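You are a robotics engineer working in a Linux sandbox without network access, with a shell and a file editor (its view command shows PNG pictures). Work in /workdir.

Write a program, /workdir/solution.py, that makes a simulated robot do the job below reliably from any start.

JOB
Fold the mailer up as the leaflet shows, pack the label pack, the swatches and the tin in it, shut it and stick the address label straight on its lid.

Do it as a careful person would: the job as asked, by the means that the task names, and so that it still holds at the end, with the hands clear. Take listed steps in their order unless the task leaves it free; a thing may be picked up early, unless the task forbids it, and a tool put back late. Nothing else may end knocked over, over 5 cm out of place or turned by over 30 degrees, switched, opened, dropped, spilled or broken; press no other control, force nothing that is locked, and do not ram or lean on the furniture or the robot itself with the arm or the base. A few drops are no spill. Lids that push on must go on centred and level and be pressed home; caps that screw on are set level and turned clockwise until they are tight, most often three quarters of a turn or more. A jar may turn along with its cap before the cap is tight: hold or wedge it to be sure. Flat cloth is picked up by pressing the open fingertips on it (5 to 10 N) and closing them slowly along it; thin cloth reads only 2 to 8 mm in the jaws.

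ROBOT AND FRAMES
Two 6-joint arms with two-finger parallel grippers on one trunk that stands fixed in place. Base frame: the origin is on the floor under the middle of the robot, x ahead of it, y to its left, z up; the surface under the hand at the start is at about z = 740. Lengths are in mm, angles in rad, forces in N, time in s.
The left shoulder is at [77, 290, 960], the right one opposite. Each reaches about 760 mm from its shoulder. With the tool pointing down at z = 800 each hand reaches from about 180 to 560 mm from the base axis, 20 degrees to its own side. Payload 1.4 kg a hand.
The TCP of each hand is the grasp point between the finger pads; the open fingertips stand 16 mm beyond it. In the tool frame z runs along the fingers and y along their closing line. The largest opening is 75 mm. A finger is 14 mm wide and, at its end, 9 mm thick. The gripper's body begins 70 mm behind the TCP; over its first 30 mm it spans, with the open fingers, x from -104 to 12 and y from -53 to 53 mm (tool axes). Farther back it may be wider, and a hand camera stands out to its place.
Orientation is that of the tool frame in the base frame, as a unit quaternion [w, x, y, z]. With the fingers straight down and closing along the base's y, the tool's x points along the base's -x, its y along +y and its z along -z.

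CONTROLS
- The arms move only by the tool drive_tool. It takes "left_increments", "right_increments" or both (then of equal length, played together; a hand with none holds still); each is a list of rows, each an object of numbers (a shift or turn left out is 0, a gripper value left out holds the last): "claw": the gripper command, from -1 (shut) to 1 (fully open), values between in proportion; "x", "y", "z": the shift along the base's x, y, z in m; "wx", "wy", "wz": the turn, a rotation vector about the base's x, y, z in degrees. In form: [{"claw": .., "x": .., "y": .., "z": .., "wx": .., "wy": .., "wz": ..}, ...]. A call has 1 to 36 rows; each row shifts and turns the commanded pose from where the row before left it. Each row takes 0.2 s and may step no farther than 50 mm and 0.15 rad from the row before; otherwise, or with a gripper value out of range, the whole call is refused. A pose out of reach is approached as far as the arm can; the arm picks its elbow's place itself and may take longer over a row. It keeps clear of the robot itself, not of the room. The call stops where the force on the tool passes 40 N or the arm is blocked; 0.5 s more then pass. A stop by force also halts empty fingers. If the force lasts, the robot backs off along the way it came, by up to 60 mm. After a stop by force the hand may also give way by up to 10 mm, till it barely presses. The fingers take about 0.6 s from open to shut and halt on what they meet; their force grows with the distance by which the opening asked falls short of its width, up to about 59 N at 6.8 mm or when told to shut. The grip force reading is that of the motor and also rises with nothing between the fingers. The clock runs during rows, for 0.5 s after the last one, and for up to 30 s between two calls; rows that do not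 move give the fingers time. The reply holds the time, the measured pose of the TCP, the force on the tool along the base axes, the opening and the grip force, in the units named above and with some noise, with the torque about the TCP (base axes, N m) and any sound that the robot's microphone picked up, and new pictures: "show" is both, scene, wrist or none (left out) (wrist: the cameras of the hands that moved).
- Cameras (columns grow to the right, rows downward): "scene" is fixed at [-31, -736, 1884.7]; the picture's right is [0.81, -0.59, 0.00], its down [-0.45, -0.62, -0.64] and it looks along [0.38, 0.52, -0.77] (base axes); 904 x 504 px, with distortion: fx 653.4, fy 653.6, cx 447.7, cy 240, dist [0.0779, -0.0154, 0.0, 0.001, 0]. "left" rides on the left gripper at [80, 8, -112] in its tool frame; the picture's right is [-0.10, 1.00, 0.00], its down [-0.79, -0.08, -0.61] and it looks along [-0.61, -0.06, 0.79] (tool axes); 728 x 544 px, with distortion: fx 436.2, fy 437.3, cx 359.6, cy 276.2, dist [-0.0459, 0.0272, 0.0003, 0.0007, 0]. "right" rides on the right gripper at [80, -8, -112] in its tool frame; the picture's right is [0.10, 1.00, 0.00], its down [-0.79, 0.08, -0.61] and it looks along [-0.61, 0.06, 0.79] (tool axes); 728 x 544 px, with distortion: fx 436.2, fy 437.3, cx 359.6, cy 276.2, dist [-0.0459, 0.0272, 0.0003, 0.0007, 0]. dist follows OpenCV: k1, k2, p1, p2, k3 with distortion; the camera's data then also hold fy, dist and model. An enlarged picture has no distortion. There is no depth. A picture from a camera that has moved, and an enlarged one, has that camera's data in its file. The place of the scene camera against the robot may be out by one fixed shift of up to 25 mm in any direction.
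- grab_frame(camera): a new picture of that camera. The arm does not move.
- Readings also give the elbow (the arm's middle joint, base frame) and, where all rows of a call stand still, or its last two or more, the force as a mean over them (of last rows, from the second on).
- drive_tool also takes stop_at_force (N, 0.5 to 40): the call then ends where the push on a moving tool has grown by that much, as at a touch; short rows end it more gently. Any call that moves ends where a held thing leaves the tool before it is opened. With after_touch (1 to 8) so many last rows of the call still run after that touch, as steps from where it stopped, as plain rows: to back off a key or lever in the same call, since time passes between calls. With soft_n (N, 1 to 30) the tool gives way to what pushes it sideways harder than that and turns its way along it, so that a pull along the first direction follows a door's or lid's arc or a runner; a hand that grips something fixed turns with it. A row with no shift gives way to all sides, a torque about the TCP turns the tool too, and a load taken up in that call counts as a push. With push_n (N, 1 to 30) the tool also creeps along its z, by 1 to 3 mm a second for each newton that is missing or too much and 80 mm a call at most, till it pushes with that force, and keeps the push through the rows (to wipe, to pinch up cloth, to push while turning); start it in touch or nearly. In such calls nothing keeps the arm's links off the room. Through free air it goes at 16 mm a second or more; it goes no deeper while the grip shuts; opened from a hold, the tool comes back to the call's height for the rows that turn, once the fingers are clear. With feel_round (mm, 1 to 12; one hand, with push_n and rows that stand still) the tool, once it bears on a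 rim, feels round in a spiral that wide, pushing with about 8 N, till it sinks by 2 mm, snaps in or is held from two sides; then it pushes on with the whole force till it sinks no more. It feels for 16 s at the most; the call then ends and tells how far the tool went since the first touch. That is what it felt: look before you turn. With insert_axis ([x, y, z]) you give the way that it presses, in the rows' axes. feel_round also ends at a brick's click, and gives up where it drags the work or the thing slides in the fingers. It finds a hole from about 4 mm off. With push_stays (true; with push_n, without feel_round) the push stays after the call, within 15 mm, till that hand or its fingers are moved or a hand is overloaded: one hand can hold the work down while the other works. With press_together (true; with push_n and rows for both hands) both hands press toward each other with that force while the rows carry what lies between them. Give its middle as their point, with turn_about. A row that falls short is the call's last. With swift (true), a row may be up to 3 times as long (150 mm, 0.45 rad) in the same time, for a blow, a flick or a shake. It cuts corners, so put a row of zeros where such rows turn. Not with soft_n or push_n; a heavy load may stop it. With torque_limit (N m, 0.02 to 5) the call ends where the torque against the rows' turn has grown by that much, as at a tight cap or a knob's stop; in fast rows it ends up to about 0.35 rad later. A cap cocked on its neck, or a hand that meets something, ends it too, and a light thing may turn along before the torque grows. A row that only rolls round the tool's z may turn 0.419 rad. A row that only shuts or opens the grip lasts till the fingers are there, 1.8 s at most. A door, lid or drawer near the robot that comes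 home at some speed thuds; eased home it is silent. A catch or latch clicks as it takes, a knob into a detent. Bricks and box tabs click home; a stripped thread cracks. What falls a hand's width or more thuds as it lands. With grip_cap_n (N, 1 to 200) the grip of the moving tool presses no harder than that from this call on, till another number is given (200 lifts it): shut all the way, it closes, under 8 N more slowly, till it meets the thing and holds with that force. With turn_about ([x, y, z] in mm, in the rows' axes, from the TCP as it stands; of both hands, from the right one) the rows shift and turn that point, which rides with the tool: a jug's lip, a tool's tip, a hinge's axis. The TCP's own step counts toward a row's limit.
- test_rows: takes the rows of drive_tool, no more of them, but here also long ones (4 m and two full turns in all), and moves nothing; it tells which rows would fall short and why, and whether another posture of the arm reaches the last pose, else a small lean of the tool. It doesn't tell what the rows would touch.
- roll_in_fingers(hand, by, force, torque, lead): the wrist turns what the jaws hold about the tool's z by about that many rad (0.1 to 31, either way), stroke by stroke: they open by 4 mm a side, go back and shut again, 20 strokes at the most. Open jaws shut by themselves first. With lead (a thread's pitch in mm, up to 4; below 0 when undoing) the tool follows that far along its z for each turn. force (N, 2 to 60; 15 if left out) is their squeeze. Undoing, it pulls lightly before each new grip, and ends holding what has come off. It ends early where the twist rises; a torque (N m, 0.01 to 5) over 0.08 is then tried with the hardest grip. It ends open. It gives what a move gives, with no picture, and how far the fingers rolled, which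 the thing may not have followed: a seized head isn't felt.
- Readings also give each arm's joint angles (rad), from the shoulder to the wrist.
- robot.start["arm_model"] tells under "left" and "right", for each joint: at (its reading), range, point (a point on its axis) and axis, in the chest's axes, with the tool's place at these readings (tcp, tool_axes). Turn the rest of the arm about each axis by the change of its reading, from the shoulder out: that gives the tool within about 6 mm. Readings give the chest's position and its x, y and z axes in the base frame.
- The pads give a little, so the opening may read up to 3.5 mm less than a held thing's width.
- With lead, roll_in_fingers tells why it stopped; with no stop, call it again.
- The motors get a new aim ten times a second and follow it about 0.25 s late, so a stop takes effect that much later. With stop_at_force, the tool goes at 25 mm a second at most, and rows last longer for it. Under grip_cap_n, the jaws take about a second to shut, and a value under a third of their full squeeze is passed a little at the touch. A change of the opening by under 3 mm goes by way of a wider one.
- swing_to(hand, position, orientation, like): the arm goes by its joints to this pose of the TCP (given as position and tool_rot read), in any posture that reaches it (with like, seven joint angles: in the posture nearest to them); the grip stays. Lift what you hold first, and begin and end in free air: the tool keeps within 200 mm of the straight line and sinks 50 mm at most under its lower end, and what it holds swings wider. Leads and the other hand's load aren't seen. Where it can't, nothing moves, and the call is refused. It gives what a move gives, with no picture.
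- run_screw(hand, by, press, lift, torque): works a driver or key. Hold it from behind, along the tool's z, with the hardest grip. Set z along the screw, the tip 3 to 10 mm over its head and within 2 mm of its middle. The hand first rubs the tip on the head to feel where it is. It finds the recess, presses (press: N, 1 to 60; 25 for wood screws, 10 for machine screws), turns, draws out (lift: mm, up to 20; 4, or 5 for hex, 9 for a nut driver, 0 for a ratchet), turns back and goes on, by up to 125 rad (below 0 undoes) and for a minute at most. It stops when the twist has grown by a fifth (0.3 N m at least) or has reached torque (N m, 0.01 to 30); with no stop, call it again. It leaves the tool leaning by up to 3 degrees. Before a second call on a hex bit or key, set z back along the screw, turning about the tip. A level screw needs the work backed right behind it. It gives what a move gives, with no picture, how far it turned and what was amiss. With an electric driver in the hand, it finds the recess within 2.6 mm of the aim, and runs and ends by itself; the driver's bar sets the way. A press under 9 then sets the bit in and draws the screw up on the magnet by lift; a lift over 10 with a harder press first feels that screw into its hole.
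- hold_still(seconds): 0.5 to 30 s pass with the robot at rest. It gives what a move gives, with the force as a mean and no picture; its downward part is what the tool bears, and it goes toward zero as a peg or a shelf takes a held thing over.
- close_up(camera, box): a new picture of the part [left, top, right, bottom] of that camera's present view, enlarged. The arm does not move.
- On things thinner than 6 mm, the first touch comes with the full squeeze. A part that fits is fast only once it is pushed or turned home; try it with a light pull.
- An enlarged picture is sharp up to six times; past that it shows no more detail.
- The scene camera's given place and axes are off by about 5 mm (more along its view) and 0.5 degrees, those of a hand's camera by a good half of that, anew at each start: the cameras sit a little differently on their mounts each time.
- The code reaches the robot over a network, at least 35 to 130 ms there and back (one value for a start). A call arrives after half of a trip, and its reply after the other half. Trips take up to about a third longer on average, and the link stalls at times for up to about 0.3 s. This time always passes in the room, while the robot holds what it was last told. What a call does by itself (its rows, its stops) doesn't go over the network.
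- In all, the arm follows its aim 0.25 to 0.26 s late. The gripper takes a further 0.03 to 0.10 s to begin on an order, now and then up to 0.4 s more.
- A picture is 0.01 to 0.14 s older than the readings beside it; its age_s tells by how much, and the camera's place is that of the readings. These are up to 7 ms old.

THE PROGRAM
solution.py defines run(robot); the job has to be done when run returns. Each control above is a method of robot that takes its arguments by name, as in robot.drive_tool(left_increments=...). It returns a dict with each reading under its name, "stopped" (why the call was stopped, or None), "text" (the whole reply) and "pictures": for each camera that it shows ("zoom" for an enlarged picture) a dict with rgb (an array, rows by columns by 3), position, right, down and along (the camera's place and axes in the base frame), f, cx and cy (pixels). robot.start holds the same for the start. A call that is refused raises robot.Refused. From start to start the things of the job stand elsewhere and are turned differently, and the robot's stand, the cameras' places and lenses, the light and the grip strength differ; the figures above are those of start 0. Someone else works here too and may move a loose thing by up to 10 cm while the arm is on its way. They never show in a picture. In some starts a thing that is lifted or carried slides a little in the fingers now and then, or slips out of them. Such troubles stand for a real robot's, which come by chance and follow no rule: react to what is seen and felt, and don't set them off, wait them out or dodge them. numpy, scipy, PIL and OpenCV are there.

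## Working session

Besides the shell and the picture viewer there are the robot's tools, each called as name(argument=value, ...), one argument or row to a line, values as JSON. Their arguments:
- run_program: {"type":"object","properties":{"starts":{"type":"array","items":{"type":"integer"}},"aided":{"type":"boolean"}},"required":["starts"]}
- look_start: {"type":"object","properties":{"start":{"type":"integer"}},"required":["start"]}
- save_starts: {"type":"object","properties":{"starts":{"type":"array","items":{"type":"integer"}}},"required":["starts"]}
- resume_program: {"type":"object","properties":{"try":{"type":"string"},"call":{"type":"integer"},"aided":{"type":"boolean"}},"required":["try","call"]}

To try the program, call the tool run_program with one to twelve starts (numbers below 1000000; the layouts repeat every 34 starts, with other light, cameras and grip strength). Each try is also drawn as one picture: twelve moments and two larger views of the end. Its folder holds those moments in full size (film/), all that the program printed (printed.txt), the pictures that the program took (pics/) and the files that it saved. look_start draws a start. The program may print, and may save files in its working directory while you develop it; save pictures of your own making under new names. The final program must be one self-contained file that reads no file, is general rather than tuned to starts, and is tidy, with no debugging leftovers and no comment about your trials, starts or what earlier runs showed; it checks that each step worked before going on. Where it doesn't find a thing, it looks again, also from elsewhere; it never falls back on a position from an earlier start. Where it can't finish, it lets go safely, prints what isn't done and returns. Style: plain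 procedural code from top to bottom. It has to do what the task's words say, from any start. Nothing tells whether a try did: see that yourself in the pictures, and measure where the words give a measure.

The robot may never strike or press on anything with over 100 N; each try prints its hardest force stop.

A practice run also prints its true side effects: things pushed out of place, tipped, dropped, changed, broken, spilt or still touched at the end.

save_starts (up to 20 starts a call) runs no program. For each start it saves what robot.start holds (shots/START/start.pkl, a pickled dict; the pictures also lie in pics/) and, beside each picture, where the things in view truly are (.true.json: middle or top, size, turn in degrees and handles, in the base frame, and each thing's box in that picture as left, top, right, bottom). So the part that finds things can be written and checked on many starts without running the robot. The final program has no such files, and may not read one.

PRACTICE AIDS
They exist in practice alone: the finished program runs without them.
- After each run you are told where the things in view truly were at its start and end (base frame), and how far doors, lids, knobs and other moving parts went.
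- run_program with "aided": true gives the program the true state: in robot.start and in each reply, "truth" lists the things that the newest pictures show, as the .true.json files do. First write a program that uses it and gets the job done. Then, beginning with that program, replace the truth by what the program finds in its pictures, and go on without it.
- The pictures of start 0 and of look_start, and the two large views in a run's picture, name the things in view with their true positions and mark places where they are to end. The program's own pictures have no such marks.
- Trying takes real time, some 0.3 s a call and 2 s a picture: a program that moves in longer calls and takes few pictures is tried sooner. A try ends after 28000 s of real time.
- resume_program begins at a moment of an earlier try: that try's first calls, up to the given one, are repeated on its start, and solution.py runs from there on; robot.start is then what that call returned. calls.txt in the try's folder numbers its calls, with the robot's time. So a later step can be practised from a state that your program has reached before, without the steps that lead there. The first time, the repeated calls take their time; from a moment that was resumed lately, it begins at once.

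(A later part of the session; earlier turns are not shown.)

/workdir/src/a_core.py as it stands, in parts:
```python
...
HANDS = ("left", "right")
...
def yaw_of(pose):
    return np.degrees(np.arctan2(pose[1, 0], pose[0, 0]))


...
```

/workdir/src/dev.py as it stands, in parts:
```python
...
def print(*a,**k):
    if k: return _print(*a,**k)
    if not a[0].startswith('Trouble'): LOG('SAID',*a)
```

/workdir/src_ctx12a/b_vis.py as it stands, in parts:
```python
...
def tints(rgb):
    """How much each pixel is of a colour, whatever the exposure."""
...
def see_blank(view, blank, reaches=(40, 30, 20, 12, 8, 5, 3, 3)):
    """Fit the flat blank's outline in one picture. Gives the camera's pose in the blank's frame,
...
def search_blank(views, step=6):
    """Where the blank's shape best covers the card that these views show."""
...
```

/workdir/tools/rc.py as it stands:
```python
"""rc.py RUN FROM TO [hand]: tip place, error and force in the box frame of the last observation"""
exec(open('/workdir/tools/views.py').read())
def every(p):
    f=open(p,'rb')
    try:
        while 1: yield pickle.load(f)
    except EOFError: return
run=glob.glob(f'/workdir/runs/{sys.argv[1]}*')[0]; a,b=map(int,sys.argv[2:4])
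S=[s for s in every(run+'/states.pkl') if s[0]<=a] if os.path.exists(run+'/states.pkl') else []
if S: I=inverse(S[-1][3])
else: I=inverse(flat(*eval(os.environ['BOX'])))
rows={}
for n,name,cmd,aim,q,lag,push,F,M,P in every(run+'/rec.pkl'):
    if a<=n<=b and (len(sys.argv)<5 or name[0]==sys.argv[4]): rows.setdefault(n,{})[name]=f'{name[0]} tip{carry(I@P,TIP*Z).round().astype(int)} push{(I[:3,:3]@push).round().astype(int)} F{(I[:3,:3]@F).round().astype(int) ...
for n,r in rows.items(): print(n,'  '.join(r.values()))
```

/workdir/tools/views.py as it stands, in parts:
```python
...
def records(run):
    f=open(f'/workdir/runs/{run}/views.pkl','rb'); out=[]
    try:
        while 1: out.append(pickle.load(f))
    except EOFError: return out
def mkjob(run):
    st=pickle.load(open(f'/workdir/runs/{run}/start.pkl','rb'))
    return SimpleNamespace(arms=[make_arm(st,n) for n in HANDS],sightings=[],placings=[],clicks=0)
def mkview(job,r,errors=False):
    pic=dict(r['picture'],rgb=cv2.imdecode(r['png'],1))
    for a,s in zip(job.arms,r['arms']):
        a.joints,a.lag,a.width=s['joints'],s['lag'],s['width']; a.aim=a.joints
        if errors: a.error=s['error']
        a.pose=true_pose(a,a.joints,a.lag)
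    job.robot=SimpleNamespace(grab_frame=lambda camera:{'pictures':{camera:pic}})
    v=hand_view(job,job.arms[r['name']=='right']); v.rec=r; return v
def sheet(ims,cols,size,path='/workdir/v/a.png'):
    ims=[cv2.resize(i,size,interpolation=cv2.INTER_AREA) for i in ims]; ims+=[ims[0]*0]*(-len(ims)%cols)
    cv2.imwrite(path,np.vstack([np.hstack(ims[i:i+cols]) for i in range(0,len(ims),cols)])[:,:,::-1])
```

```bash
cd /workdir && cat > /tmp/v3.py <<'E'
exec(open('/workdir/tools/views.py').read())
run='092_start20'; R=records(run)
job=mkjob(run); job.angles={}; job.things={}
V=[mkview(job,r) for r in R[:22]]; ims=[]
for i,v in enumerate(V):
    if v.arm.name=='right':
        w=v.tints['warm']; o=f'{i} z{v.camera[2,3]:.0f} warm {(w>0.22).mean():.2f} {(w>0.1).mean():.2f} '
        if (w>0.22).mean()>0.03 and v.camera[2,3]>1000:
            b=search_blank([v]); s=see_blank(v,b); o+=f'{b[:2,3]} {yaw_of(b):.0f} share {s[2]:.2f}'
        print(o); 
        if i in(1,7,9,13,17,21): ims.append(v.picture['rgb'])
sheet(ims,3,(420,314))
E
python3 -W ignore /tmp/v3.py
```

```text
1 z1081 warm 0.00 0.02 
3 z1070 warm 0.00 0.03 
5 z1120 warm 0.00 0.02 
7 z1103 warm 0.06 0.14 [894. 512.] -105 share 0.00
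9 z969 warm 0.06 0.18 
11 z1027 warm 0.27 0.37 [480. 218.] 135 share 0.00
13 z919 warm 0.07 0.14 
15 z904 warm 0.12 0.14 
17 z870 warm 0.11 0.22 
19 z1031 warm 0.03 0.13 [306. 278.] 90 share 0.00
21 z1021 warm 0.05 0.11 [822. 530.] -90 share 0.23
```

View /workdir/v/a.png

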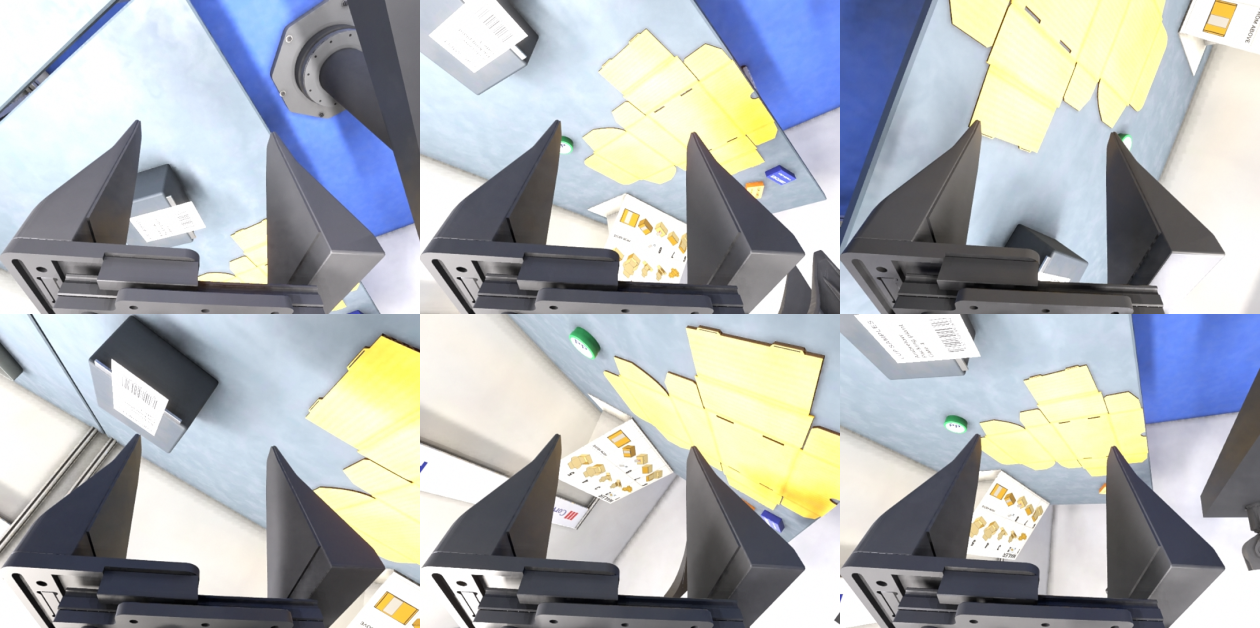

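```bash
cd /workdir && cat > /tmp/v4.py <<'E'
exec(open('/workdir/tools/views.py').read())
import json
rows=[]; ims=[]
for s in range(34):
    st=pickle.load(open(f'shots/{s}/start.pkl','rb'))
    for c in HANDS:
        rgb=st['pictures'][c]['rgb']; t=tints(rgb); r,g,b=cv2.GaussianBlur(rgb.astype(np.float32),(0,0),.7).transpose(2,0,1)
        m=cv2.erode(((t['warm']>0.1)&(g>60)&(r-g<45+0*g)&(g-b>2*(r-g))).astype(np.uint8),np.ones((15,15)))>0
        if m.sum()>3000: rows.append((np.percentile(t['warm'][m],5),s,c[0],np.median(rgb[m],0),np.percentile(rgb[m][:,2],95),rgb))
rows.sort(key=lambda r:r[0])
for r in rows[:6]+rows[-2:]: print(round(float(r[0]),2),*r[1:5])
d=sorted(rows,key=lambda r:r[3][0]); print([(r[1],r[2],r[3].tolist()) for r in d[:3]])
R=records('092_start20')
for i in (7,9,13,21):
    rgb=cv2.imdecode(R[i]['png'],1); t=tints(rgb); m=cv2.erode(((rgb[...,1]>250)&(rgb[...,2]<245)&(rgb[...,0]>250)).astype(np.uint8),np.ones((9,9)))>0
    print(i,m.sum(),np.percentile(rgb[m][:,2],[5,50,95,99]))
sheet([r[5] for r in rows[:3]+d[:3]],3,(330,247))
E
python3 -W ignore /tmp/v4.py
```

```text
0.11 5 r [252. 223. 105.] 167.0
0.29 12 r [255. 255. 162.] 175.0
0.32 10 l [246. 233. 122.] 146.0
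0.33 25 r [251. 246. 144.] 162.0
0.34 30 l [248. 232. 114.] 154.0
0.36 30 r [255. 241. 115.] 153.0
0.57 32 r [255. 219.  88.] 95.0
0.57 4 l [234. 200.  72.] 87.0
[(3, 'r', [209.0, 176.0, 66.0]), (6, 'r', [218.0, 178.0, 69.0]), (32, 'l', [222.0, 183.0, 71.0])]
7 43370 [123. 203. 233. 237.]
9 59149 [173. 204. 223. 231.]
13 41907 [113. 198. 224. 230.]
21 27346 [168. 195. 218. 224.]
```

View /workdir/v/a.png

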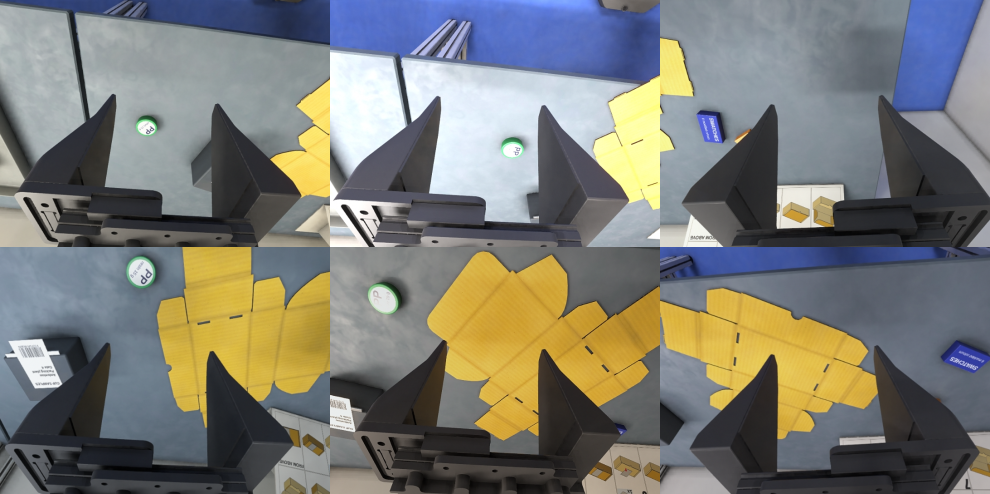

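```bash
cd /workdir && grep '==>' runs/092_start30/log.txt | cut -c1-80 | tail -n 10; python3 -W ignore tools/rc.py 092_start30 96 133 r | grep -v "push\[0 0 0\]"; echo; python3 -W ignore tools/rc.py 091_start30 85 131 r | grep -v "push\[0 0 0\]"; awk -F'[[ ]' '$2>=535 && $2<=650' runs/092_start9/log.txt | sed 's/ [lr][fb]e.[^ ]*//g;s/ [lr][OPI].[^ ]*//g;s/ box=.*//' | cut -c1-190 | grep -v "held thing"
```

```text
[83 131s] ==> (459,-32,9) sh0.99
[91 147s] ==> (400,24,1) sh0.99
[105 176s] ==> (399,20,2) sh0.98 front:2
[116 200s] ==> (398,19,2) sh0.94 front:11
[129 227s] ==> (398,15,3) sh0.94 front:17
[141 250s] ==> (398,12,3) sh0.93 front:21
[149 265s] ==> (401,35,0) sh0.94
[169 295s] ==> (401,34,0) sh0.92 OFF[-1. -3.] 0.4 t0 front:10 fe-:1 fe+:1
[188 336s] ==> (402,34,0) sh0.92 OFF[-0.6 -2.9] 0.4 t0 front:10 fe-:1 fe+:1
[206 374s] ==> (402,34,0) sh0.93 OFF[-0.7 -3.1] 0.4 t0 front:10 fe-:1 fe+:1
98 r tip[-53 -90   2] push[  0   0 -12] F[ 1  2 16] w74.5
99 r tip[-53 -94   1] push[  0   0 -12] F[ 0  0 18] w56.2
100 r tip[-50 -75   8] push[  0   0 -22] F[-3  1 16] w16.4
109 r tip[-53 -96   2] push[  0   0 -12] F[ 1  1 13] w74.5
110 r tip[-53 -98   2] push[  0   0 -12] F[ 0 -1 17] w58.1
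111 r tip[-53 -88  18] push[  0   0 -22] F[-2 -2 20] w57.8
122 r tip[-52 -98   2] push[  0   0 -12] F[ 1  1 14] w74.5
123 r tip[ -51 -100    2] push[  0   0 -12] F[ 0  0 17] w59.8
124 r tip[-52 -89  18] push[  0   0 -22] F[ 0 -1 21] w58.0

87 r tip[-50 -90   2] push[  0   0 -12] F[ 0  1 13] w74.4
88 r tip[-50 -91   2] push[  0   0 -12] F[ 0 -1 16] w64.2
89 r tip[-51 -80  19] push[  0   0 -22] F[-1 -1 23] w62.2
97 r tip[-51 -93   2] push[  0   0 -12] F[ 0  2 14] w74.6
98 r tip[-50 -92   3] push[  0   0 -12] F[-1  0  4] w68.7
99 r tip[-50 -92   4] push[  0   0 -12] F[0 0 2] w68.7
100 r tip[-50 -92   4] push[  0   0 -12] F[0 0 2] w68.7
110 r tip[-51 -94   2] push[  0   0 -12] F[-1  1 14] w74.3
111 r tip[-50 -93   4] push[  0   0 -12] F[ 1 -2  4] w63.3
112 r tip[-50 -93   4] push[  0   0 -12] F[-1  0  3] w63.3
113 r tip[-50 -93   4] push[  0   0 -12] F[ 0 -1  3] w63.2
124 r tip[-53 -94   3] push[  0   0 -12] F[ 2  1 15] w74.8
125 r tip[-53 -96   2] push[  0   0 -12] F[ 0 -1 17] w60.0
126 r tip[-53 -87  19] push[  0   0 -22] F[-3 -3 20] w56.9
[542 908s] in  r:tip[52.2 -3.6  9.1] err[ 0.2 -0.6  1.1] F[-0.4 -0.3  0.8] w47 F=89 B=84 L=-1 lW~-1
[547 914s] inside tin (array([55.3, -2.1]), 154)
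[548 916s]    truly [58.2 -4.  11. ]
[552 919s] ==> (385,7,-92) sh0.83
[559 929s] held  l:tip[-75.8  75.5 129.9] err[-0.8  1.2 -2.1] F[-2.  -1.9  7.7] w2 r:tip[ 19.9 109.1 219.7] err[ 1.9 -0.3 -0.5] F[ 1.8 -3.3 -1.6] w0 F=89 B=84 L=-2
[561 931s] 45  l:tip[-75.  74. 130.] err[-0.  -0.3 -1.9] F[-1.1 -3.5 10.8] w3 r:tip[ 18.1  67.3 222. ] err[ 0.1 10.3 -1.1] F[-2.2  7.1  1.3] w0 F=89 B=84 L=-1 T=22 lW=2
[563 932s] 60  l:tip[-75.   73.9 130. ] err[-0.  -0.4 -1.9] F[-2.1 -2.8  9.6] w2 r:tip[ 16.2  56.4 217. ] err[-1.8  6.9  5. ] F[0.7 0.9 3.7] w0 F=89 B=84 L=-1 T=34 lW=2
[565 934s] 133  l:tip[-75.   76.9 126.6] err[-0.   2.6 -5.3] F[0.1 2.2 5. ] w2 r:tip[ 19.9  80.7 153.1] err[ 1.9 -0.  -4.8] F[ 1.8 -8.6  6.2] w60 F~89 B=84 L=10 T=127
[567 936s] squeezed  l:tip[-75.4  75.6 125.5] err[-0.4  1.2 -6.4] F[0.2 0.2 9.6] w2 r:tip[ 15.9  69.4 157.4] err[-2.1 -3.7  6.1] F[ 1.5 -1.5  1.9] w17 F~89 B=84 L=13 T=142 lW=1
[573 945s] ==> (369,9,-93) sh0.82 lid:-4 tuck:77
[586 966s] ==> (384,1,-90) sh0.84
[592 974s] gripped  l:tip[-122.4   73.4  128.9] err[-1.4 -0.5 -2.6] F[ 0.7 -2.   1.3] w2 r:tip[119.4  73.8 131.2] err[-1.6  0.1 -0.3] F[-0.8 -2.4 -0.1] w2 F~89 B~84 L=-2 T~142 lW=-2 rW=-1
[594 978s] bent  l:tip[-101.8   39.8  132.5] err[-4.7 -1.4 -3.8] F[-2.7 -2.2 -0.9] w2 r:tip[ 91.6  38.5 134.8] err[-5.5 -2.7 -1.5] F[ 2.4 -3.   0.3] w2 F~89 B~84 L=-2 T=65 lW=74 rW=70
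[599 985s] ==> (381,2,-90) sh0.80 lid:-5 w-:33 w+:33
[605 997s] in  l:tip[-96.8  51.6 140.1] err[-4.5  0.4 -3.3] F[-2.7 -4.6 -0.5] w27 r:tip[ 94.8  49.5 140.1] err[ 2.5 -1.6 -3.4] F[ 3.5 -4.4 -1.1] w27 F~89 B~84 L=-2 T=65 lW=85 rW=84
[607 998s] clamp  l:tip[-91.2  49.2 139.8] err[ 0.4 -1.9 -3.7] F[-7.6 -3.2  1.5] w27 r:tip[ 89.4  47.8 139.3] err[-2.2 -3.4 -4.1] F[ 7.4 -3.7  1.9] w27 F~89 B~84 L=-2 T=65 lW=93 rW=88
[609 1000s] 97  l:tip[-90.4  29.2 135.8] err[ 1.1 -0.1 -0.2] F[-8.4  3.2  3.3] w27 r:tip[ 88.6  27.5 134.5] err[-3.  -1.8 -1.5] F[8.8 2.9 1.2] w27 F~89 B~84 L=12 T=65 lW=94 rW=89
[611 1002s] 114  l:tip[-90.2  10.5 127.5] err[1.3 0.1 4.9] F[-9.3  2.   3.4] w27 r:tip[ 89.    9.5 125.9] err[-2.5 -1.   3.3] F[8.9 0.8 1.4] w27 F~89 B~84 L~12 T~65 lW=94 rW=89
[613 1004s] 130  l:tip[-89.7  -0.8 115.9] err[ 1.8  2.9 11.5] F[-8.5  1.8  3.1] w27 r:tip[ 87.8  -1.6 113.9] err[-3.7  2.   9.5] F[9.9 1.4 3.1] w27 F~89 B~84 L~12 T~65 lW=95 rW=90
[615 1005s] 146  l:tip[-91.4  -6.4  86.3] err[-0.   5.3  4.3] F[-10.6  -0.1   4.9] w27 r:tip[ 85.4 -17.2  81.3] err[-6.  -5.6 -0.6] F[ 9.2 -0.9  3.7] w27 F~89 B~84 L~12 T~65 lW=97 rW=88
[620 1012s] ==> (377,3,-89) sh0.77 lid:41 tuck:72!65 w-:85 w+:90
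[626 1026s] 34  r:tip[  7.1 -24.7 111.2] err[ 0.6 -4.7  0.9] F[-0.8  0.5  4.3] w29 F=89 B=85 L=64 T=94 lW=88 rW=88
[628 1027s] 27  r:tip[  6.8 -27.5 103.6] err[ 0.3 -2.5  3.8] F[-1.6  0.   5.5] w30 F=89 B=85 L=67 T=96 lW=88 rW=88
[630 1028s] 20  r:tip[  2.5 -22.  101.7] err[-4.   7.2 11.2] F[ 2.1 -3.3 11.9] w30 F=89 B=85 L=68 T=96 lW=88 rW=88
[632 1032s] 0  r:tip[  8.9 -38.3  73.3] err[2.4 8.8 4.9] F[ 3.  -3.5  7.7] w54 F=89 B=85 L=89 T=45 lW=89 rW=89
[634 1033s] pressed  r:tip[ 10.3 -37.1  65.9] err[3.8 9.9 0.4] F[ 0.2 -2.9 15. ] w54 F=89 B=84 L=95 T=8 lW=89 rW=89
[640 1048s] ==> (391,4,-88) sh0.88 lid:82 tuck:43 w-:85!89
[646 1059s] 34  r:tip[ 12.1 -21.8 102.2] err[ 5.6 -2.9 -8.1] F[-1.9  2.   0.7] w30 F=89 B=84 L=83 T=42 lW=89 rW=89
[648 1060s] 27  r:tip[ 11.6 -26.5  95.6] err[ 5.1 -2.6 -4.1] F[-1.4  1.9 -0.1] w30 F=89 B=84 L=86 T=42 lW=89 rW=89
[650 1061s] 20  r:tip[ 11.6 -28.3  85.3] err[ 5.1 -0.1 -5.1] F[0.7 0.9 4.4] w30 F=89 B=84 L=91 T=39 lW=89 rW=89
```

```bash
cd /workdir; wc -l src/*.py; cat mk; ls runs | tail -20
```

```text
   350 src/a_core.py
    59 src/b_card.py
   289 src/b_vis.py
   102 src/b_wthings.py
   167 src/b_x_state.py
   176 src/c_act.py
    83 src/c_plan.py
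   149 src/c_things.py
   360 src/d_fold.py
   157 src/dev.py
   153 src/e_lid.py
   158 src/f_label.py
   143 src/g_main.py
  2346 total
#!/bin/bash
# ./mk = dev build, ./mk final = the program alone
cd /workdir; python3 - "$1" <<'P'
import sys,glob,re
s=''.join(open(f).read().strip('\n')+'\n\n\n' for f in sorted(glob.glob('src/[a-w]_*.py'))).rstrip()+'\n'
if sys.argv[1]=='final': s=''.join(l for l in s.splitlines(True) if not re.match(r'\s*(LOG|MARK|CHECK|LAB)\(',l))
else: s+=open('src/dev.py').read()
open('solution.py','w').write(s)
P
088_start12
088_start30
088_start4
089_start12
089_start22
089_start30
089_start4
090_start30
091_start15
091_start22
091_start30
091_start4
092_start11
092_start16
092_start2
092_start20
092_start25
092_start26
092_start30
092_start9
```

```bash
cd /workdir; cat src/g_main.py
```

```text
# ---------------------------------------------------------------- the job

def is_shut(job):
    return job.angles["back"] + job.angles["lid"] > 172 and job.angles["tuck"] > 65


def is_loose(job, name):
    """Whether a crease can still move: a locked side wall holds its ears, and by them the front and back."""
    if name in ("front", "back"):
        return not job.locked
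    return name in ("lid", "tuck") or name[0] == "wing" or name[1] not in job.locked


def settle(job, far, askew):
    """Bring the mailer to its working place, if it is farther off than this."""
    for _ in range(3):
        if (np.linalg.norm(job.box[:2, 3] - job.place[:2, 3]) < far
                and abs(wrap(yaw_of(job.box) - yaw_of(job.place))) < askew):
            return
        if is_shut(job):
            shift_shut_box(job, job.place)
            observe(job, {"lid": job.angles["lid"]})
        elif job.angles["front"] > 70 and job.angles["lid"] < 25:
            carry_box(job, job.place)
            observe(job)
        elif job.angles["front"] < 30:
            bring_blank(job, job.place)


def attempt(job, step, *details, far=20, askew=5):
    """Try a step, then look at the mailer. A step gives the angles that it should have left creases at."""
    try:
        if not any(arm.push.any() for arm in job.arms):
            settle(job, far, askew)
        observe(job, step(job, *details))
    except Trouble as trouble:
        print(f"Trouble: {trouble}.")
        LOG('TROUBLE',step.__name__,details,str(trouble)[:110])
        withdraw(job)
        observe(job, {name: job.angles[name] for name in FOLDS if is_loose(job, name)})


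def work(job, task, is_done, step, *details, tries=3, **limits):
    """Repeat a step till it is done."""
    for _ in range(tries):
        if not is_done():
            attempt(job, step, *details, **limits)
    if not is_done():
        raise Trouble(f"could not {task}")


def fold(job, crease, least, step, *details, **options):
    """Repeat a step till a crease stands at this angle or beyond."""
    name = crease if isinstance(crease, str) else f"{HANDS[crease[1] > 0]} {crease[0]}"
    work(job, f"fold the {name} flap", lambda: job.angles[crease] > least, step, *details, **options)


def survey(job):
    """Find the blank, the things and the free room, and learn the arms' errors on the way."""
    for arm in job.arms:
        take_over(job, arm)
    missing = "the blank"
    for change in ELSEWHERE:
        views = [view for place in SURVEY + CLOSE + [REST] for view in look_from(job, np.add(place, change), *job.arms)]
        if learn_arms(job, views):
            found = {name: find_thing(job, views, name) for name in THINGS}
            job.things.update({name: pose for name, pose in found.items() if pose is not None})
            missing = " and ".join(f"the {name}" for name in THINGS if name not in job.things)
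            if not missing:
                break
    else:
        raise Trouble(f"{missing} could not be found")
    label = job.things["address label"]
    if label[:2, 1] @ (label[:2, 3] - job.arms[1].points[0][:2]) < 0:
        job.things["address label"] = label @ turn(Z, 180)
    plan_places(job, views)


def fold_mailer(job):
    """Raise the front wall, turn it toward the robot, fold the ears in and lock the side walls over them."""
    job.place = job.first
    observe(job)
    for name in PACKED:
        work(job, f"move the {name} out of the way", lambda: is_parked(job, name), park, name,
             tries=5, far=np.inf, askew=np.inf)
    fold(job, "front", 17.5, pinch_front, tries=8)
    fold(job, "front", 70, lay_front)
    if job.angles["front"] < 84:
        attempt(job, lay_front)
    job.place = job.second
    for side in (1, -1):
        fold(job, ("inner", side), 17, pinch_side, side, tries=8)
    for side in (1, -1):
        fold(job, ("back ear", side), 19, pinch_back_ear, side, tries=8)
        fold(job, ("back ear", side), 78, lay_back_ear, side)
    for side in (1, -1):
        fold(job, ("front ear", side), 75, fold_front_ear, side)
    for side in (1, -1):
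        work(job, "lock a side wall", lambda: side in job.locked, fold_side, side, far=12, askew=4)


def pack_things(job):
    job.place = flat(np.clip(job.edge + 64, 385, 405), 0, -90)
    for name in PACKED:
        work(job, f"pack the {name}", lambda: name in job.packed, pack, name, tries=6, far=15, askew=4)


def shut_lid(job):
    exact = dict(far=12, askew=3)
    fold(job, "tuck", 68, fold_tuck, **exact)
    work(job, "crease the wings", lambda: min(job.angles["wing", -1], job.angles["wing", 1]) > 20,
         crease_wings, **exact)
    fold(job, "lid", 25, lower_wings, **exact)
    work(job, "shut the lid", lambda: is_shut(job), push_lid)


def label_lid(job):
    job.place = flat(430, -10, -74)
    work(job, "lay the address label on the lid", lambda: job.labelled, stick_label)
    attempt(job, rub_label, far=np.inf, askew=np.inf)
    check_label(job)
    observe(job, {"lid": job.angles["lid"]})
    if not is_shut(job):
        raise Trouble("the lid has come up again")


def run(robot):
    job = SimpleNamespace(robot=robot, arms=[make_arm(robot.start, name) for name in HANDS],
                          angles=dict.fromkeys(FOLDS, 0.0), things={}, clicks=0, locked=[], packed=[], labelled=False)
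    take_readings(job, robot.start)
    steps = {"find the things": survey, "fold the mailer": fold_mailer, "pack it": pack_things,
             "shut it": shut_lid, "stick the address label on": label_lid}
    for task, step in list(steps.items()):
        try:
            step(job)
        except (Trouble, robot.Refused) as trouble:
            print(f"Giving up: {trouble}. Not done: {', '.join(steps)}.")
            withdraw(job)
            return
        del steps[task]
    print("The mailer is folded, packed, shut and labelled.")
```

```bash
cd /workdir; cat src/c_things.py
```

```text
# ---------------------------------------------------------------- the things to pack

def note_thing(job, name, pose):
    """Keep a thing's new pose, turned no farther from the last one than its shape asks."""
    before = yaw_of(job.things[name])
    turned = 0 if name == "tin" else (yaw_of(pose) - before + 90) % 180 - 90
    job.things[name] = flat(*pose[:2, 3], before + turned, pose[2, 3])


def seek(job, arm, name):
    """Look for a loose thing from where the hand is, else from elsewhere. Tells if it was found."""
    near = job.things[name][:3, 3]
    for place in [None, REST] + SURVEY:
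        views = look_from(job, place, arm) if place else look(job, arm)
        for on_mailer in (False, True):
            pose = find_thing(job, views, name, near, 450 if place else 130, on_mailer)
            if pose is not None:
                note_thing(job, name, pose)
                return True
    return False


def gripping(place, heading, lean):
    """The hand round a thing on the table, leaning back along it."""
    return on_table(hand(place, heading, carry(turn(Z, heading), -lean * X)), 0, 2.5)


def grasp_for(job, arm, name, leans, least=0.04):
    """The best of the grips across a thing's short side, and its lean; None where none is in reach."""
    place, found = job.things[name][:3, 3], [(0.0, None, None)]
    place = place + X * np.interp(place[0], [240, 265], [10, 0])
    headings = (wrist_heading(arm, place) + np.array([0, 35, -35, 70, -70]) if name == "tin"
                else yaw_of(job.things[name]) + np.array([0, 180]))
    for heading in headings:
        for lean in leans:
            pose = gripping(place, heading, lean)
            plate = carry(pose, [(x, y, -60) for x in (-104, 10) for y in (-60, 60)])
            room = min(room_of(arm, [pose @ shift(z=-75), pose]), 0.3) - least
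            found.append((room * np.interp(value_at(job.clearance, plate).min(), [-20, 15], [0.1, 1]), pose, lean))
    return max(found, key=lambda grasp: grasp[0])[1:]


def draw_near(job, arm, name):
    """Reach over a thing with the open fingers and rake it toward the shoulder."""
    place = job.things[name][:3, 3]
    outward = carry(turn(Z, wrist_heading(arm, place)), X)
    poses = [on_table(reaching(arm, place + outward * length), 30, 5) for length in (48, 10, -30, -70)]
    go_above(job, arm, poses[0], 30, 50)
    move(job, arm, [shift(z=20) @ poses[0], point(poses[0], speed=30)], within=2.5)
    move(job, arm, poses[1:] + [shift(*outward * 10 + Z * 70) @ poses[-1]], speed=70)


def holds(arm, name):
    return abs(arm.width - THINGS[name].width + 1) < 6


def pick(job, arm, name, leans):
    """Take a thing from the table. Gives the hand's lean, or None if the thing is out of reach."""
    for _ in range(4):
        before = job.things[name]
        pose, lean = grasp_for(job, arm, name, leans)
        if pose is None:
            return None
        go_above(job, arm, pose @ shift(z=-75), 75, 0)
        if not seek(job, arm, name):
            raise Trouble(f"the {name} is nowhere to be seen")
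        if (not np.allclose(arm.goal, pose @ shift(z=-75))
                or np.abs(difference(job.things[name], before) * [1, 1, 1, 0, 0, 120]).max() > 20):
            continue
        pose = shift(z=before[2, 3] - job.things[name][2, 3]) @ job.things[name] @ inverse(before) @ pose
        move(job, arm, shift(z=26) @ pose, within=2, grip_cap_n=30)
        move(job, arm, [point(pose, speed=40), point(pose, 0), point(pose)])
        move(job, arm, shift(z=25) @ pose)
        if holds(arm, name):
            arm.taken_from = pose
            return lean
        move(job, arm, [point(pose, speed=60), point(pose, 75), point(pose), shift(z=40) @ pose])
    raise Trouble(f"the {name} could not be gripped")


def is_parked(job, name):
    """Whether a thing lies out of the mailer's way, where the hand can take it for packing."""
    arm = job.arms[PACKED[name].hand]
    here, best = (value_at(job.swept, place) for place in (job.things[name][:3, 3], parking_spot(job, arm, name)))
    return here > min(62, best - 12) and grasp_for(job, arm, name, [PACKED[name].lean], 0.14)[0] is not None


def park(job, name):
    arm = job.arms[PACKED[name].hand]
    lean = pick(job, arm, name, (0, 15, 28, 38, 45))
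    spot = parking_spot(job, arm, name)
    LOG('park',name,job.things[name][:2,3],spot[:2],lean)
    if lean is None:
        draw_near(job, arm, name)
    else:
        low = value_at(job.clearance, np.linspace(job.things[name][:3, 3], spot, 12)).min() > 70
        goal, lift = gripping(spot, wrist_heading(arm, spot), lean), shift(z=40 if low else 100)
        move(job, arm, [lift @ arm.taken_from, lift @ goal], speed=160)
        set_down(job, arm, goal)
        job.things[name] = flat(*spot[:2], wrist_heading(arm, spot))
    seek(job, arm, name)


def lay_in(job, arm, name):
    """Lower what the hand holds into the mailer and push it along the floor to its place.
    Tells if it was still in the hand there."""
    way = PACKED[name]

    def pose(across, height):
        return on_table(job.box @ hand((across, -3, 0), way.heading, -way.lean * Y), 0, CARD + height)

    beside = shift(*job.box[:3, :3] @ (-arm.side * 130, -45, 0)) @ pose(way.down, 100)
    swing(job, arm, shift(z=75) @ arm.goal)
    swing(job, arm, beside)
    move(job, arm, [pose(way.down, 90), pose(way.down, 72)], within=2.5)
    if holds(arm, name):
        move(job, arm, [pose(way.down, 25), point(pose(way.down, 5), speed=50), point(pose(way.final, 5), speed=40)])
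        MARK(job,'in',arm)
    laid = holds(arm, name)
    if laid:
        move(job, arm, [point(pose(way.final, 3.5)), point(pose(way.final, 3.5), arm.width + 8),
                        point(pose(way.final, 3.5)), point(pose(way.final, 30), speed=60)])
    arm.taken_from = None
    move(job, arm, pose(way.final, 110))
    return laid


def look_inside(job, arm, name):
    """Look for a thing in the open mailer. Tells if it was found."""
    arm.opening = 0
    swing(job, arm, job.box @ hand((-arm.side * 45, -14, 135), 90 - arm.side * 90, -10 * Y))
    pose = find_thing(job, look(job, arm), name, job.box[:3, 3], 100, True, 13)
    LOG('inside',name,None if pose is None else (carry(inverse(job.box),pose[:3,3])[:2],round(yaw_of(inverse(job.box)@pose))))
    swing(job, arm, rest_pose(arm))
    if pose is not None:
        note_thing(job, name, pose)
    return pose is not None


def pack(job, name):
    """Lay a thing in the mailer. If it can be seen nowhere afterward, the fingers' word counts."""
    arm = job.arms[PACKED[name].hand]
    if not is_parked(job, name) or pick(job, arm, name, [PACKED[name].lean]) is None:
        return park(job, name)
    inside = lay_in(job, arm, name)
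    if look_inside(job, arm, name) or seek(job, arm, name):
        inside = np.all(np.abs(carry(inverse(job.box), job.things[name][:3, 3])[:2]) < (88, 56))
    if inside:
        job.packed.append(name)
```

```bash
cd /workdir; cat src/a_core.py
```

```text
import re
from types import SimpleNamespace

import cv2
import numpy as np
from scipy.optimize import least_squares
from scipy.spatial.transform import Rotation

# Lengths are in mm and forces in N. Angles given by hand are in degrees.
TABLE = 740.0
CARD = 3.0
HANDS = ("left", "right")
X, Y, Z = np.eye(3)


class Trouble(Exception):
    """A step that cannot be finished."""


class Stopped(Trouble):
    """A move that the robot broke off."""


# ---------------------------------------------------------------- geometry

def rotation(vector):
    return cv2.Rodrigues(np.asarray(vector, float))[0]


def rotation_vector(matrix):
    return Rotation.from_matrix(matrix).as_rotvec()


def frame(matrix=np.eye(3), point=(0, 0, 0)):
    result = np.eye(4)
    result[:3, :3] = matrix
    result[:3, 3] = point
    return result


def shift(x=0.0, y=0.0, z=0.0):
    return frame(point=(x, y, z))


def turn(axis, degrees, point=(0, 0, 0)):
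    matrix = rotation(unit(axis) * np.radians(degrees))
    return frame(matrix, np.asarray(point, float) - matrix @ point)


def flat(x, y, yaw, z=TABLE):
    return shift(x, y, z) @ turn(Z, yaw)


def yaw_of(pose):
    return np.degrees(np.arctan2(pose[1, 0], pose[0, 0]))


def wrap(degrees):
    return (degrees + 180) % 360 - 180


def unit(vector):
    return np.asarray(vector, float) / np.linalg.norm(vector)


def inverse(pose):
    return frame(pose[:3, :3].T, -pose[:3, :3].T @ pose[:3, 3])


def carry(pose, points):
    return np.asarray(points, float) @ pose[:3, :3].T + pose[:3, 3]


def difference(goal, pose):
    return np.r_[goal[:3, 3] - pose[:3, 3], rotation_vector(goal[:3, :3] @ pose[:3, :3].T)]


def between(first, second, part):
    step = difference(second, first) * part
    return frame(rotation(step[3:]) @ first[:3, :3], first[:3, 3] + step[:3])


# ---------------------------------------------------------------- arms

JOINTS = [0, 1, 3, 4, 5, 6]
TIP = 16.0
STIFFNESS = np.array([80, 80, 80, 10, 10, 10.0])
PLAY = np.array([3.5, 2.0, 1.3, 3.0, 4.2, 4.0]) / 1000
FRICTION = np.array([[5, 26, 17, 22, 15, 18], [5, 22, 16, 22, 15, 18]]) / 1000
SAG = np.array([0, 0.6, 4.0, 4.5, 6.0, 0]) / 1000
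ERROR_SPREAD = np.array([0.02, 0.02, 0.025, 0.035, 0.035, 0.06] + [0.008, 0.016, 0.008] + [4.0] * 3
                        + [0.005] * 3 + [3.0] * 3 + [0.0025] * 3 + [0.005] * 3)


def make_arm(start, name):
    model = start["arm_model"][name]
    chest = np.array([0, 0, round(start["chest position"][2])])
    axes = np.array(model["axis"])[JOINTS]
    arm = SimpleNamespace(
        name=name, side=1 if name == "left" else -1,
        zero=np.array(model["at"])[JOINTS], limits=np.array(model["range"])[JOINTS],
        points=np.array(model["point"])[JOINTS] + chest,
        axes=axes / np.linalg.norm(axes, axis=1)[:, None],
        tool=frame(Rotation.from_matrix(np.array(model["tool_axes"]).T).as_matrix(),
                   np.array(model["tcp"]) + chest),
        error=np.zeros(len(ERROR_SPREAD)), lag=np.zeros(6), opening=75.0,
        push=np.zeros(3), touch=TIP * Z, resting=0, taken_from=None)
    arm.joints = arm.zero.copy()
    arm.lens = inverse(read_pose(start, name)) @ camera_pose(start["pictures"][name])
    return arm


def read_pose(reply, name):
    w, x, y, z = reply[name + "_tool_rot"]
    return frame(Rotation.from_quat([x, y, z, w]).as_matrix(), reply[name + "_position"])


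def chain(arm, joints):
    """The tool's pose by the robot's own model, with each joint's axis and a point on it."""
    matrix, offset = np.eye(3), np.zeros(3)
    axes, points = np.empty((6, 3)), np.empty((6, 3))
    for i in range(6):
        axes[i], points[i] = matrix @ arm.axes[i], matrix @ arm.points[i] + offset
        matrix = matrix @ rotation(arm.axes[i] * (joints[i] - arm.zero[i]))
        offset = points[i] - matrix @ arm.points[i]
    return frame(matrix, offset) @ arm.tool, axes, points


def jacobian(pose, axes, points):
    return np.vstack([np.cross(axes, pose[:3, 3] - points).T, axes.T])


def weight_torques(pose, axes, points):
    middles = np.array([points[0], (points[1] + points[2]) / 2, (points[2] + points[3]) / 2,
                        points[4], points[4], (2 * points[5] + pose[:3, 3]) / 3])
    weights = np.array([0, 1.3, 1.0, 0.8, 0, 0.8]) * 9.8e-3
    levers = (np.cumsum((middles * weights[:, None])[::-1], 0)[::-1]
              - points * np.cumsum(weights[::-1])[::-1, None])
    return axes[:, 1] * levers[:, 0] - axes[:, 0] * levers[:, 1]


def true_pose(arm, joints, lag, error=None):
    """Where the tool really is: the motors' angles with offsets, play and sag, on a leaning base."""
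    error = arm.error if error is None else error
    bent = joints + error[:6] - (PLAY + error[18:]) * lag + SAG * weight_torques(*chain(arm, joints))
    lean = rotation(error[6:9])
    return frame(lean, arm.points[0] - lean @ arm.points[0] + error[9:12]) @ chain(arm, bent)[0]


def solve(arm, goal, seed, lag=None):
    """Joint angles for a pose (by the true model if lag is given) and how far they fall short."""
    scale = np.array([1, 1, 1, 200, 200, 200.0])
    joints = np.array(seed, float)
    for _ in range(40):
        links = chain(arm, joints)
        miss = difference(goal, links[0] if lag is None else true_pose(arm, joints, lag)) * scale
        if np.abs(miss).max() < 0.05:
            break
        slope = jacobian(*links) * scale[:, None]
        step = np.linalg.solve(slope.T @ slope + 9 * np.eye(6), slope.T @ miss)
        joints = np.clip(joints + step * min(1, 0.4 / (np.abs(step).max() + 1e-9)), *arm.limits.T)
    return joints, np.linalg.norm(miss)


def take_readings(job, reply):
    job.reply = reply
    for arm in job.arms:
        if arm.name + "_position" in reply:
            before = arm.joints
            arm.joints = solve(arm, read_pose(reply, arm.name),
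                               np.array(reply[arm.name + "_joint angles"])[JOINTS])[0]
            arm.moved = arm.joints - before
            arm.width = reply[arm.name + "_width"]
            arm.force = np.array(reply[arm.name + "_wrist_force"])
            arm.pose = true_pose(arm, arm.joints, arm.lag)


def reset_command(job, arm):
    """Set the arm's commanded pose to where it stands, so that the command is known."""
    pose = chain(arm, arm.joints)[0]
    x, y, z, w = Rotation.from_matrix(pose[:3, :3]).as_quat()
    arm.command = arm.joints.copy()
    take_readings(job, job.robot.swing_to(hand=arm.name, position=pose[:3, 3].tolist(),
                                          orientation=[float(w), float(x), float(y), float(z)]))


def take_over(job, arm, reset=True):
    if reset:
        reset_command(job, arm)
    arm.aim, arm.goal, arm.push, arm.touch = arm.command.copy(), arm.pose, np.zeros(3), TIP * Z


def point(pose, opening=None, push=(0, 0, 0), speed=None):
    """A waypoint: the tool's pose, the opening, the force to press with and the speed to it."""
    return SimpleNamespace(pose=pose, opening=opening, push=np.asarray(push, float), speed=speed)


def as_point(way):
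    return way if isinstance(way, SimpleNamespace) else point(way)


def plan_steps(arms, paths, speed):
    """Cut the arms' paths into rows of equal number: (pose, opening, push) for each."""
    states = [(arm.goal, arm.opening, arm.push) for arm in arms]
    steps = [[] for _ in arms]
    for stage in range(max(len(path) for path in paths)):
        goals, count = [], 1
        for (pose, opening, push), path in zip(states, paths):
            way = as_point(path[stage]) if stage < len(path) else point(pose, push=push)
            goal = (way.pose, opening if way.opening is None else way.opening, way.push)
            gap = difference(goal[0], pose)
            length = max(np.linalg.norm(gap[:3]), 260 * np.linalg.norm(gap[3:]))
            count = max(count, int(np.ceil(length / (0.2 * (way.speed or speed)) - 0.05)))
            goals.append(goal)
        for rows, state, goal in zip(steps, states, goals):
            for part in np.arange(1, count + 1) / count:
                rows.append((between(state[0], goal[0], part), goal[1], state[2] + (goal[2] - state[2]) * part))
        states = goals
    return steps


def joint_commands(arm, steps):
    """Commands that lead each joint by its friction, and by the torque for the wanted push."""
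    commands = []
    for pose, opening, push in steps:
        joints, short = solve(arm, pose, arm.aim, arm.lag)
        if short > 6:
            raise Trouble(f"the {arm.name} hand cannot reach {np.round(pose[:3, 3])}")
        arm.lag = np.clip(arm.lag + (joints - arm.aim) / 0.003, -1, 1)
        arm.aim = solve(arm, pose, joints, arm.lag)[0]
        arm.resting = arm.resting + 1 if np.allclose(pose, arm.goal) and not push.any() else 0
        arm.goal, arm.opening, arm.push = pose, opening, push
        commands.append((np.clip(arm.aim + lead_of(arm) * (0.3 if arm.resting else 1), *arm.limits.T), opening))
    return commands


def lead_of(arm):
    return arm.lag * np.where(arm.lag > 0, FRICTION[1], FRICTION[0]) + strain(arm, arm.aim, arm.push)


def strain(arm, joints, push):
    """How far the command must lie beyond the joints for the hand to press with this force."""
    pose, axes, points = chain(arm, joints)
    return np.cross(axes, carry(pose, arm.touch) - points) @ push / 1000 / STIFFNESS


def rows_for(arms, stages):
    """Rows of drive_tool for each arm, and for each row the stage that it belongs to."""
    rows, owners = [[] for _ in arms], []
    starts = [chain(arm, arm.command)[0] for arm in arms]
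    for number, stage in enumerate(stages):
        ends = [chain(arm, joints)[0] for arm, (joints, _) in zip(arms, stage)]
        gaps = [difference(end, start) for end, start in zip(ends, starts)]
        count = int(max(max(np.linalg.norm(gap[:3]) / 49, np.linalg.norm(gap[3:]) / 0.148) for gap in gaps)) + 1
        if len(owners) + count > 36:
            break
        for own, gap, (_, opening) in zip(rows, gaps, stage):
            values = np.r_[gap[:3] / 1000, np.degrees(gap[3:])] / count
            row = dict(zip(("x", "y", "z", "wx", "wy", "wz"), values.tolist()))
            own += [dict(row, claw=float(np.clip(opening / 37.5 - 1, -1, 1)))] * count
        owners += [number] * count
        starts = ends
    return rows, owners


def send(job, arms, commands, **options):
    """Play joint commands. Card that is being folded may lose touch with the jaws, which breaks
    a call off; the move then goes on from there. A stop makes both arms drop their commands."""
    stages = list(zip(*commands))
    while stages:
        rows, owners = rows_for(arms, stages)
        reply = job.robot.drive_tool(**{arm.name + "_increments": own for arm, own in zip(arms, rows)}, **options)
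        take_readings(job, reply)
        job.clicks += reply["text"].count("click")
        overloaded = max(np.linalg.norm(arm.force) for arm in job.arms) > 38
        if not (reply["stopped"] or overloaded or "out of reach" in reply["text"]):
            for arm, (joints, _) in zip(arms, stages[owners[-1]]):
                arm.command = joints
            stages = stages[owners[-1] + 1:]
            continue
        idle = [arm for arm in job.arms if all(arm is not busy for busy in arms)]
        held = [(arm.command, arm.opening) for arm in idle]
        lost = re.search(r"row (\d+).*held thing left", reply["stopped"] or "")
        for arm in job.arms:
            reset_command(job, arm)
        if not lost:
            for arm in arms:
                take_over(job, arm, reset=False)
            if idle and idle[0].push.any() and np.linalg.norm(idle[0].force) < 30:
                send(job, idle, [held])
            elif idle:
                take_over(job, idle[0], reset=False)
            raise Stopped("the arm was stopped: " + (reply["stopped"] or "it could not go on"))
        stages = [(*stage, *held) for stage in stages[owners[int(lost.group(1)) - 1]:]]
        arms = [*arms, *idle]


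def move(job, *pairs, speed=120, within=None, **options):
    """Move arms along their paths together: move(job, arm, path, other arm, its path)."""
    arms = pairs[0::2]
    paths = [path if isinstance(path, list) else [path] for path in pairs[1::2]]
    steps = plan_steps(arms, paths, speed)
    send(job, arms, [joint_commands(arm, own) for arm, own in zip(arms, steps)], **options)
    for _ in range(4 if within else 0):
        off = [arm for arm in arms if not arm.push.any() and np.linalg.norm(arm.force) < 7
               and np.linalg.norm(carry(arm.goal, TIP * Z) - carry(arm.pose, TIP * Z)) > within]
        if not off:
            break
        send(job, off, [[(trim(arm), arm.opening)] for arm in off])


def trim(arm):
    """A command that takes up what the joints still lack."""
    lack = arm.aim - arm.joints
    needed = np.abs(lack) > np.array([0.0012, 0.0012, 0.0015, 0.0025, 0.003, 0.006])
    onward = np.sign(lack) * arm.lag > 0.9
    band = np.where(lack > 0, FRICTION[1], FRICTION[0])
    command = np.where(onward, arm.command + lack, arm.aim + np.sign(lack) * band * 0.8)
    arm.lag = np.where(needed, np.sign(lack), arm.lag)
    arm.aim = solve(arm, arm.goal, arm.aim, arm.lag)[0]
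    return np.clip(np.where(needed, command, 0.8 * arm.command + 0.2 * arm.joints), *arm.limits.T)


def swing(job, *pairs, speed=0.55):
    """Move arms by their joints through free air: swing(job, arm, pose, other arm, its pose)."""
    arms, goals = pairs[0::2], pairs[1::2]
    ends = [solve(arm, goal, posture(arm, goal), arm.lag)[0] for arm, goal in zip(arms, goals)]
    count = max(int(np.abs(end - arm.aim).max() / (0.2 * speed)) + 1 for arm, end in zip(arms, ends))
    paths = [[true_pose(arm, arm.aim + (end - arm.aim) * k / count, arm.lag) for k in range(1, count)] + [goal]
             for arm, end, goal in zip(arms, ends, goals)]
    move(job, *(item for pair in zip(arms, paths) for item in pair), speed=400)


def posture(arm, goal):
    """A plain elbow-up posture to begin the search for a far pose from."""
    wrist = carry(goal, [-44, 0, -167]) - arm.points[0]
    heading = np.arctan2(wrist[1], wrist[0])
    roll = wrap(np.degrees(np.arctan2(-goal[0, 1], goal[1, 1]) - heading))
    return np.array([-arm.side * heading, 0.6, 1.5, 1.0, 1.57, np.radians(np.clip(roll, -110, 110)) * arm.side])


def hand(place, heading=0.0, lean=(0, 0, 0), grip=(0, 0, TIP)):
    """The tool's pose with its point `grip` at `place`. The fingers point down, the camera looks
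    toward `heading`, and then the hand leans toward the direction of `lean` by its length in degrees."""
    pose = turn(Z, heading) @ frame(np.diag([-1.0, 1, -1]))
    if np.any(lean):
        pose = turn(np.cross(Z, lean), np.linalg.norm(lean)) @ pose
    return shift(*place) @ pose @ shift(*-np.asarray(grip, float))
```

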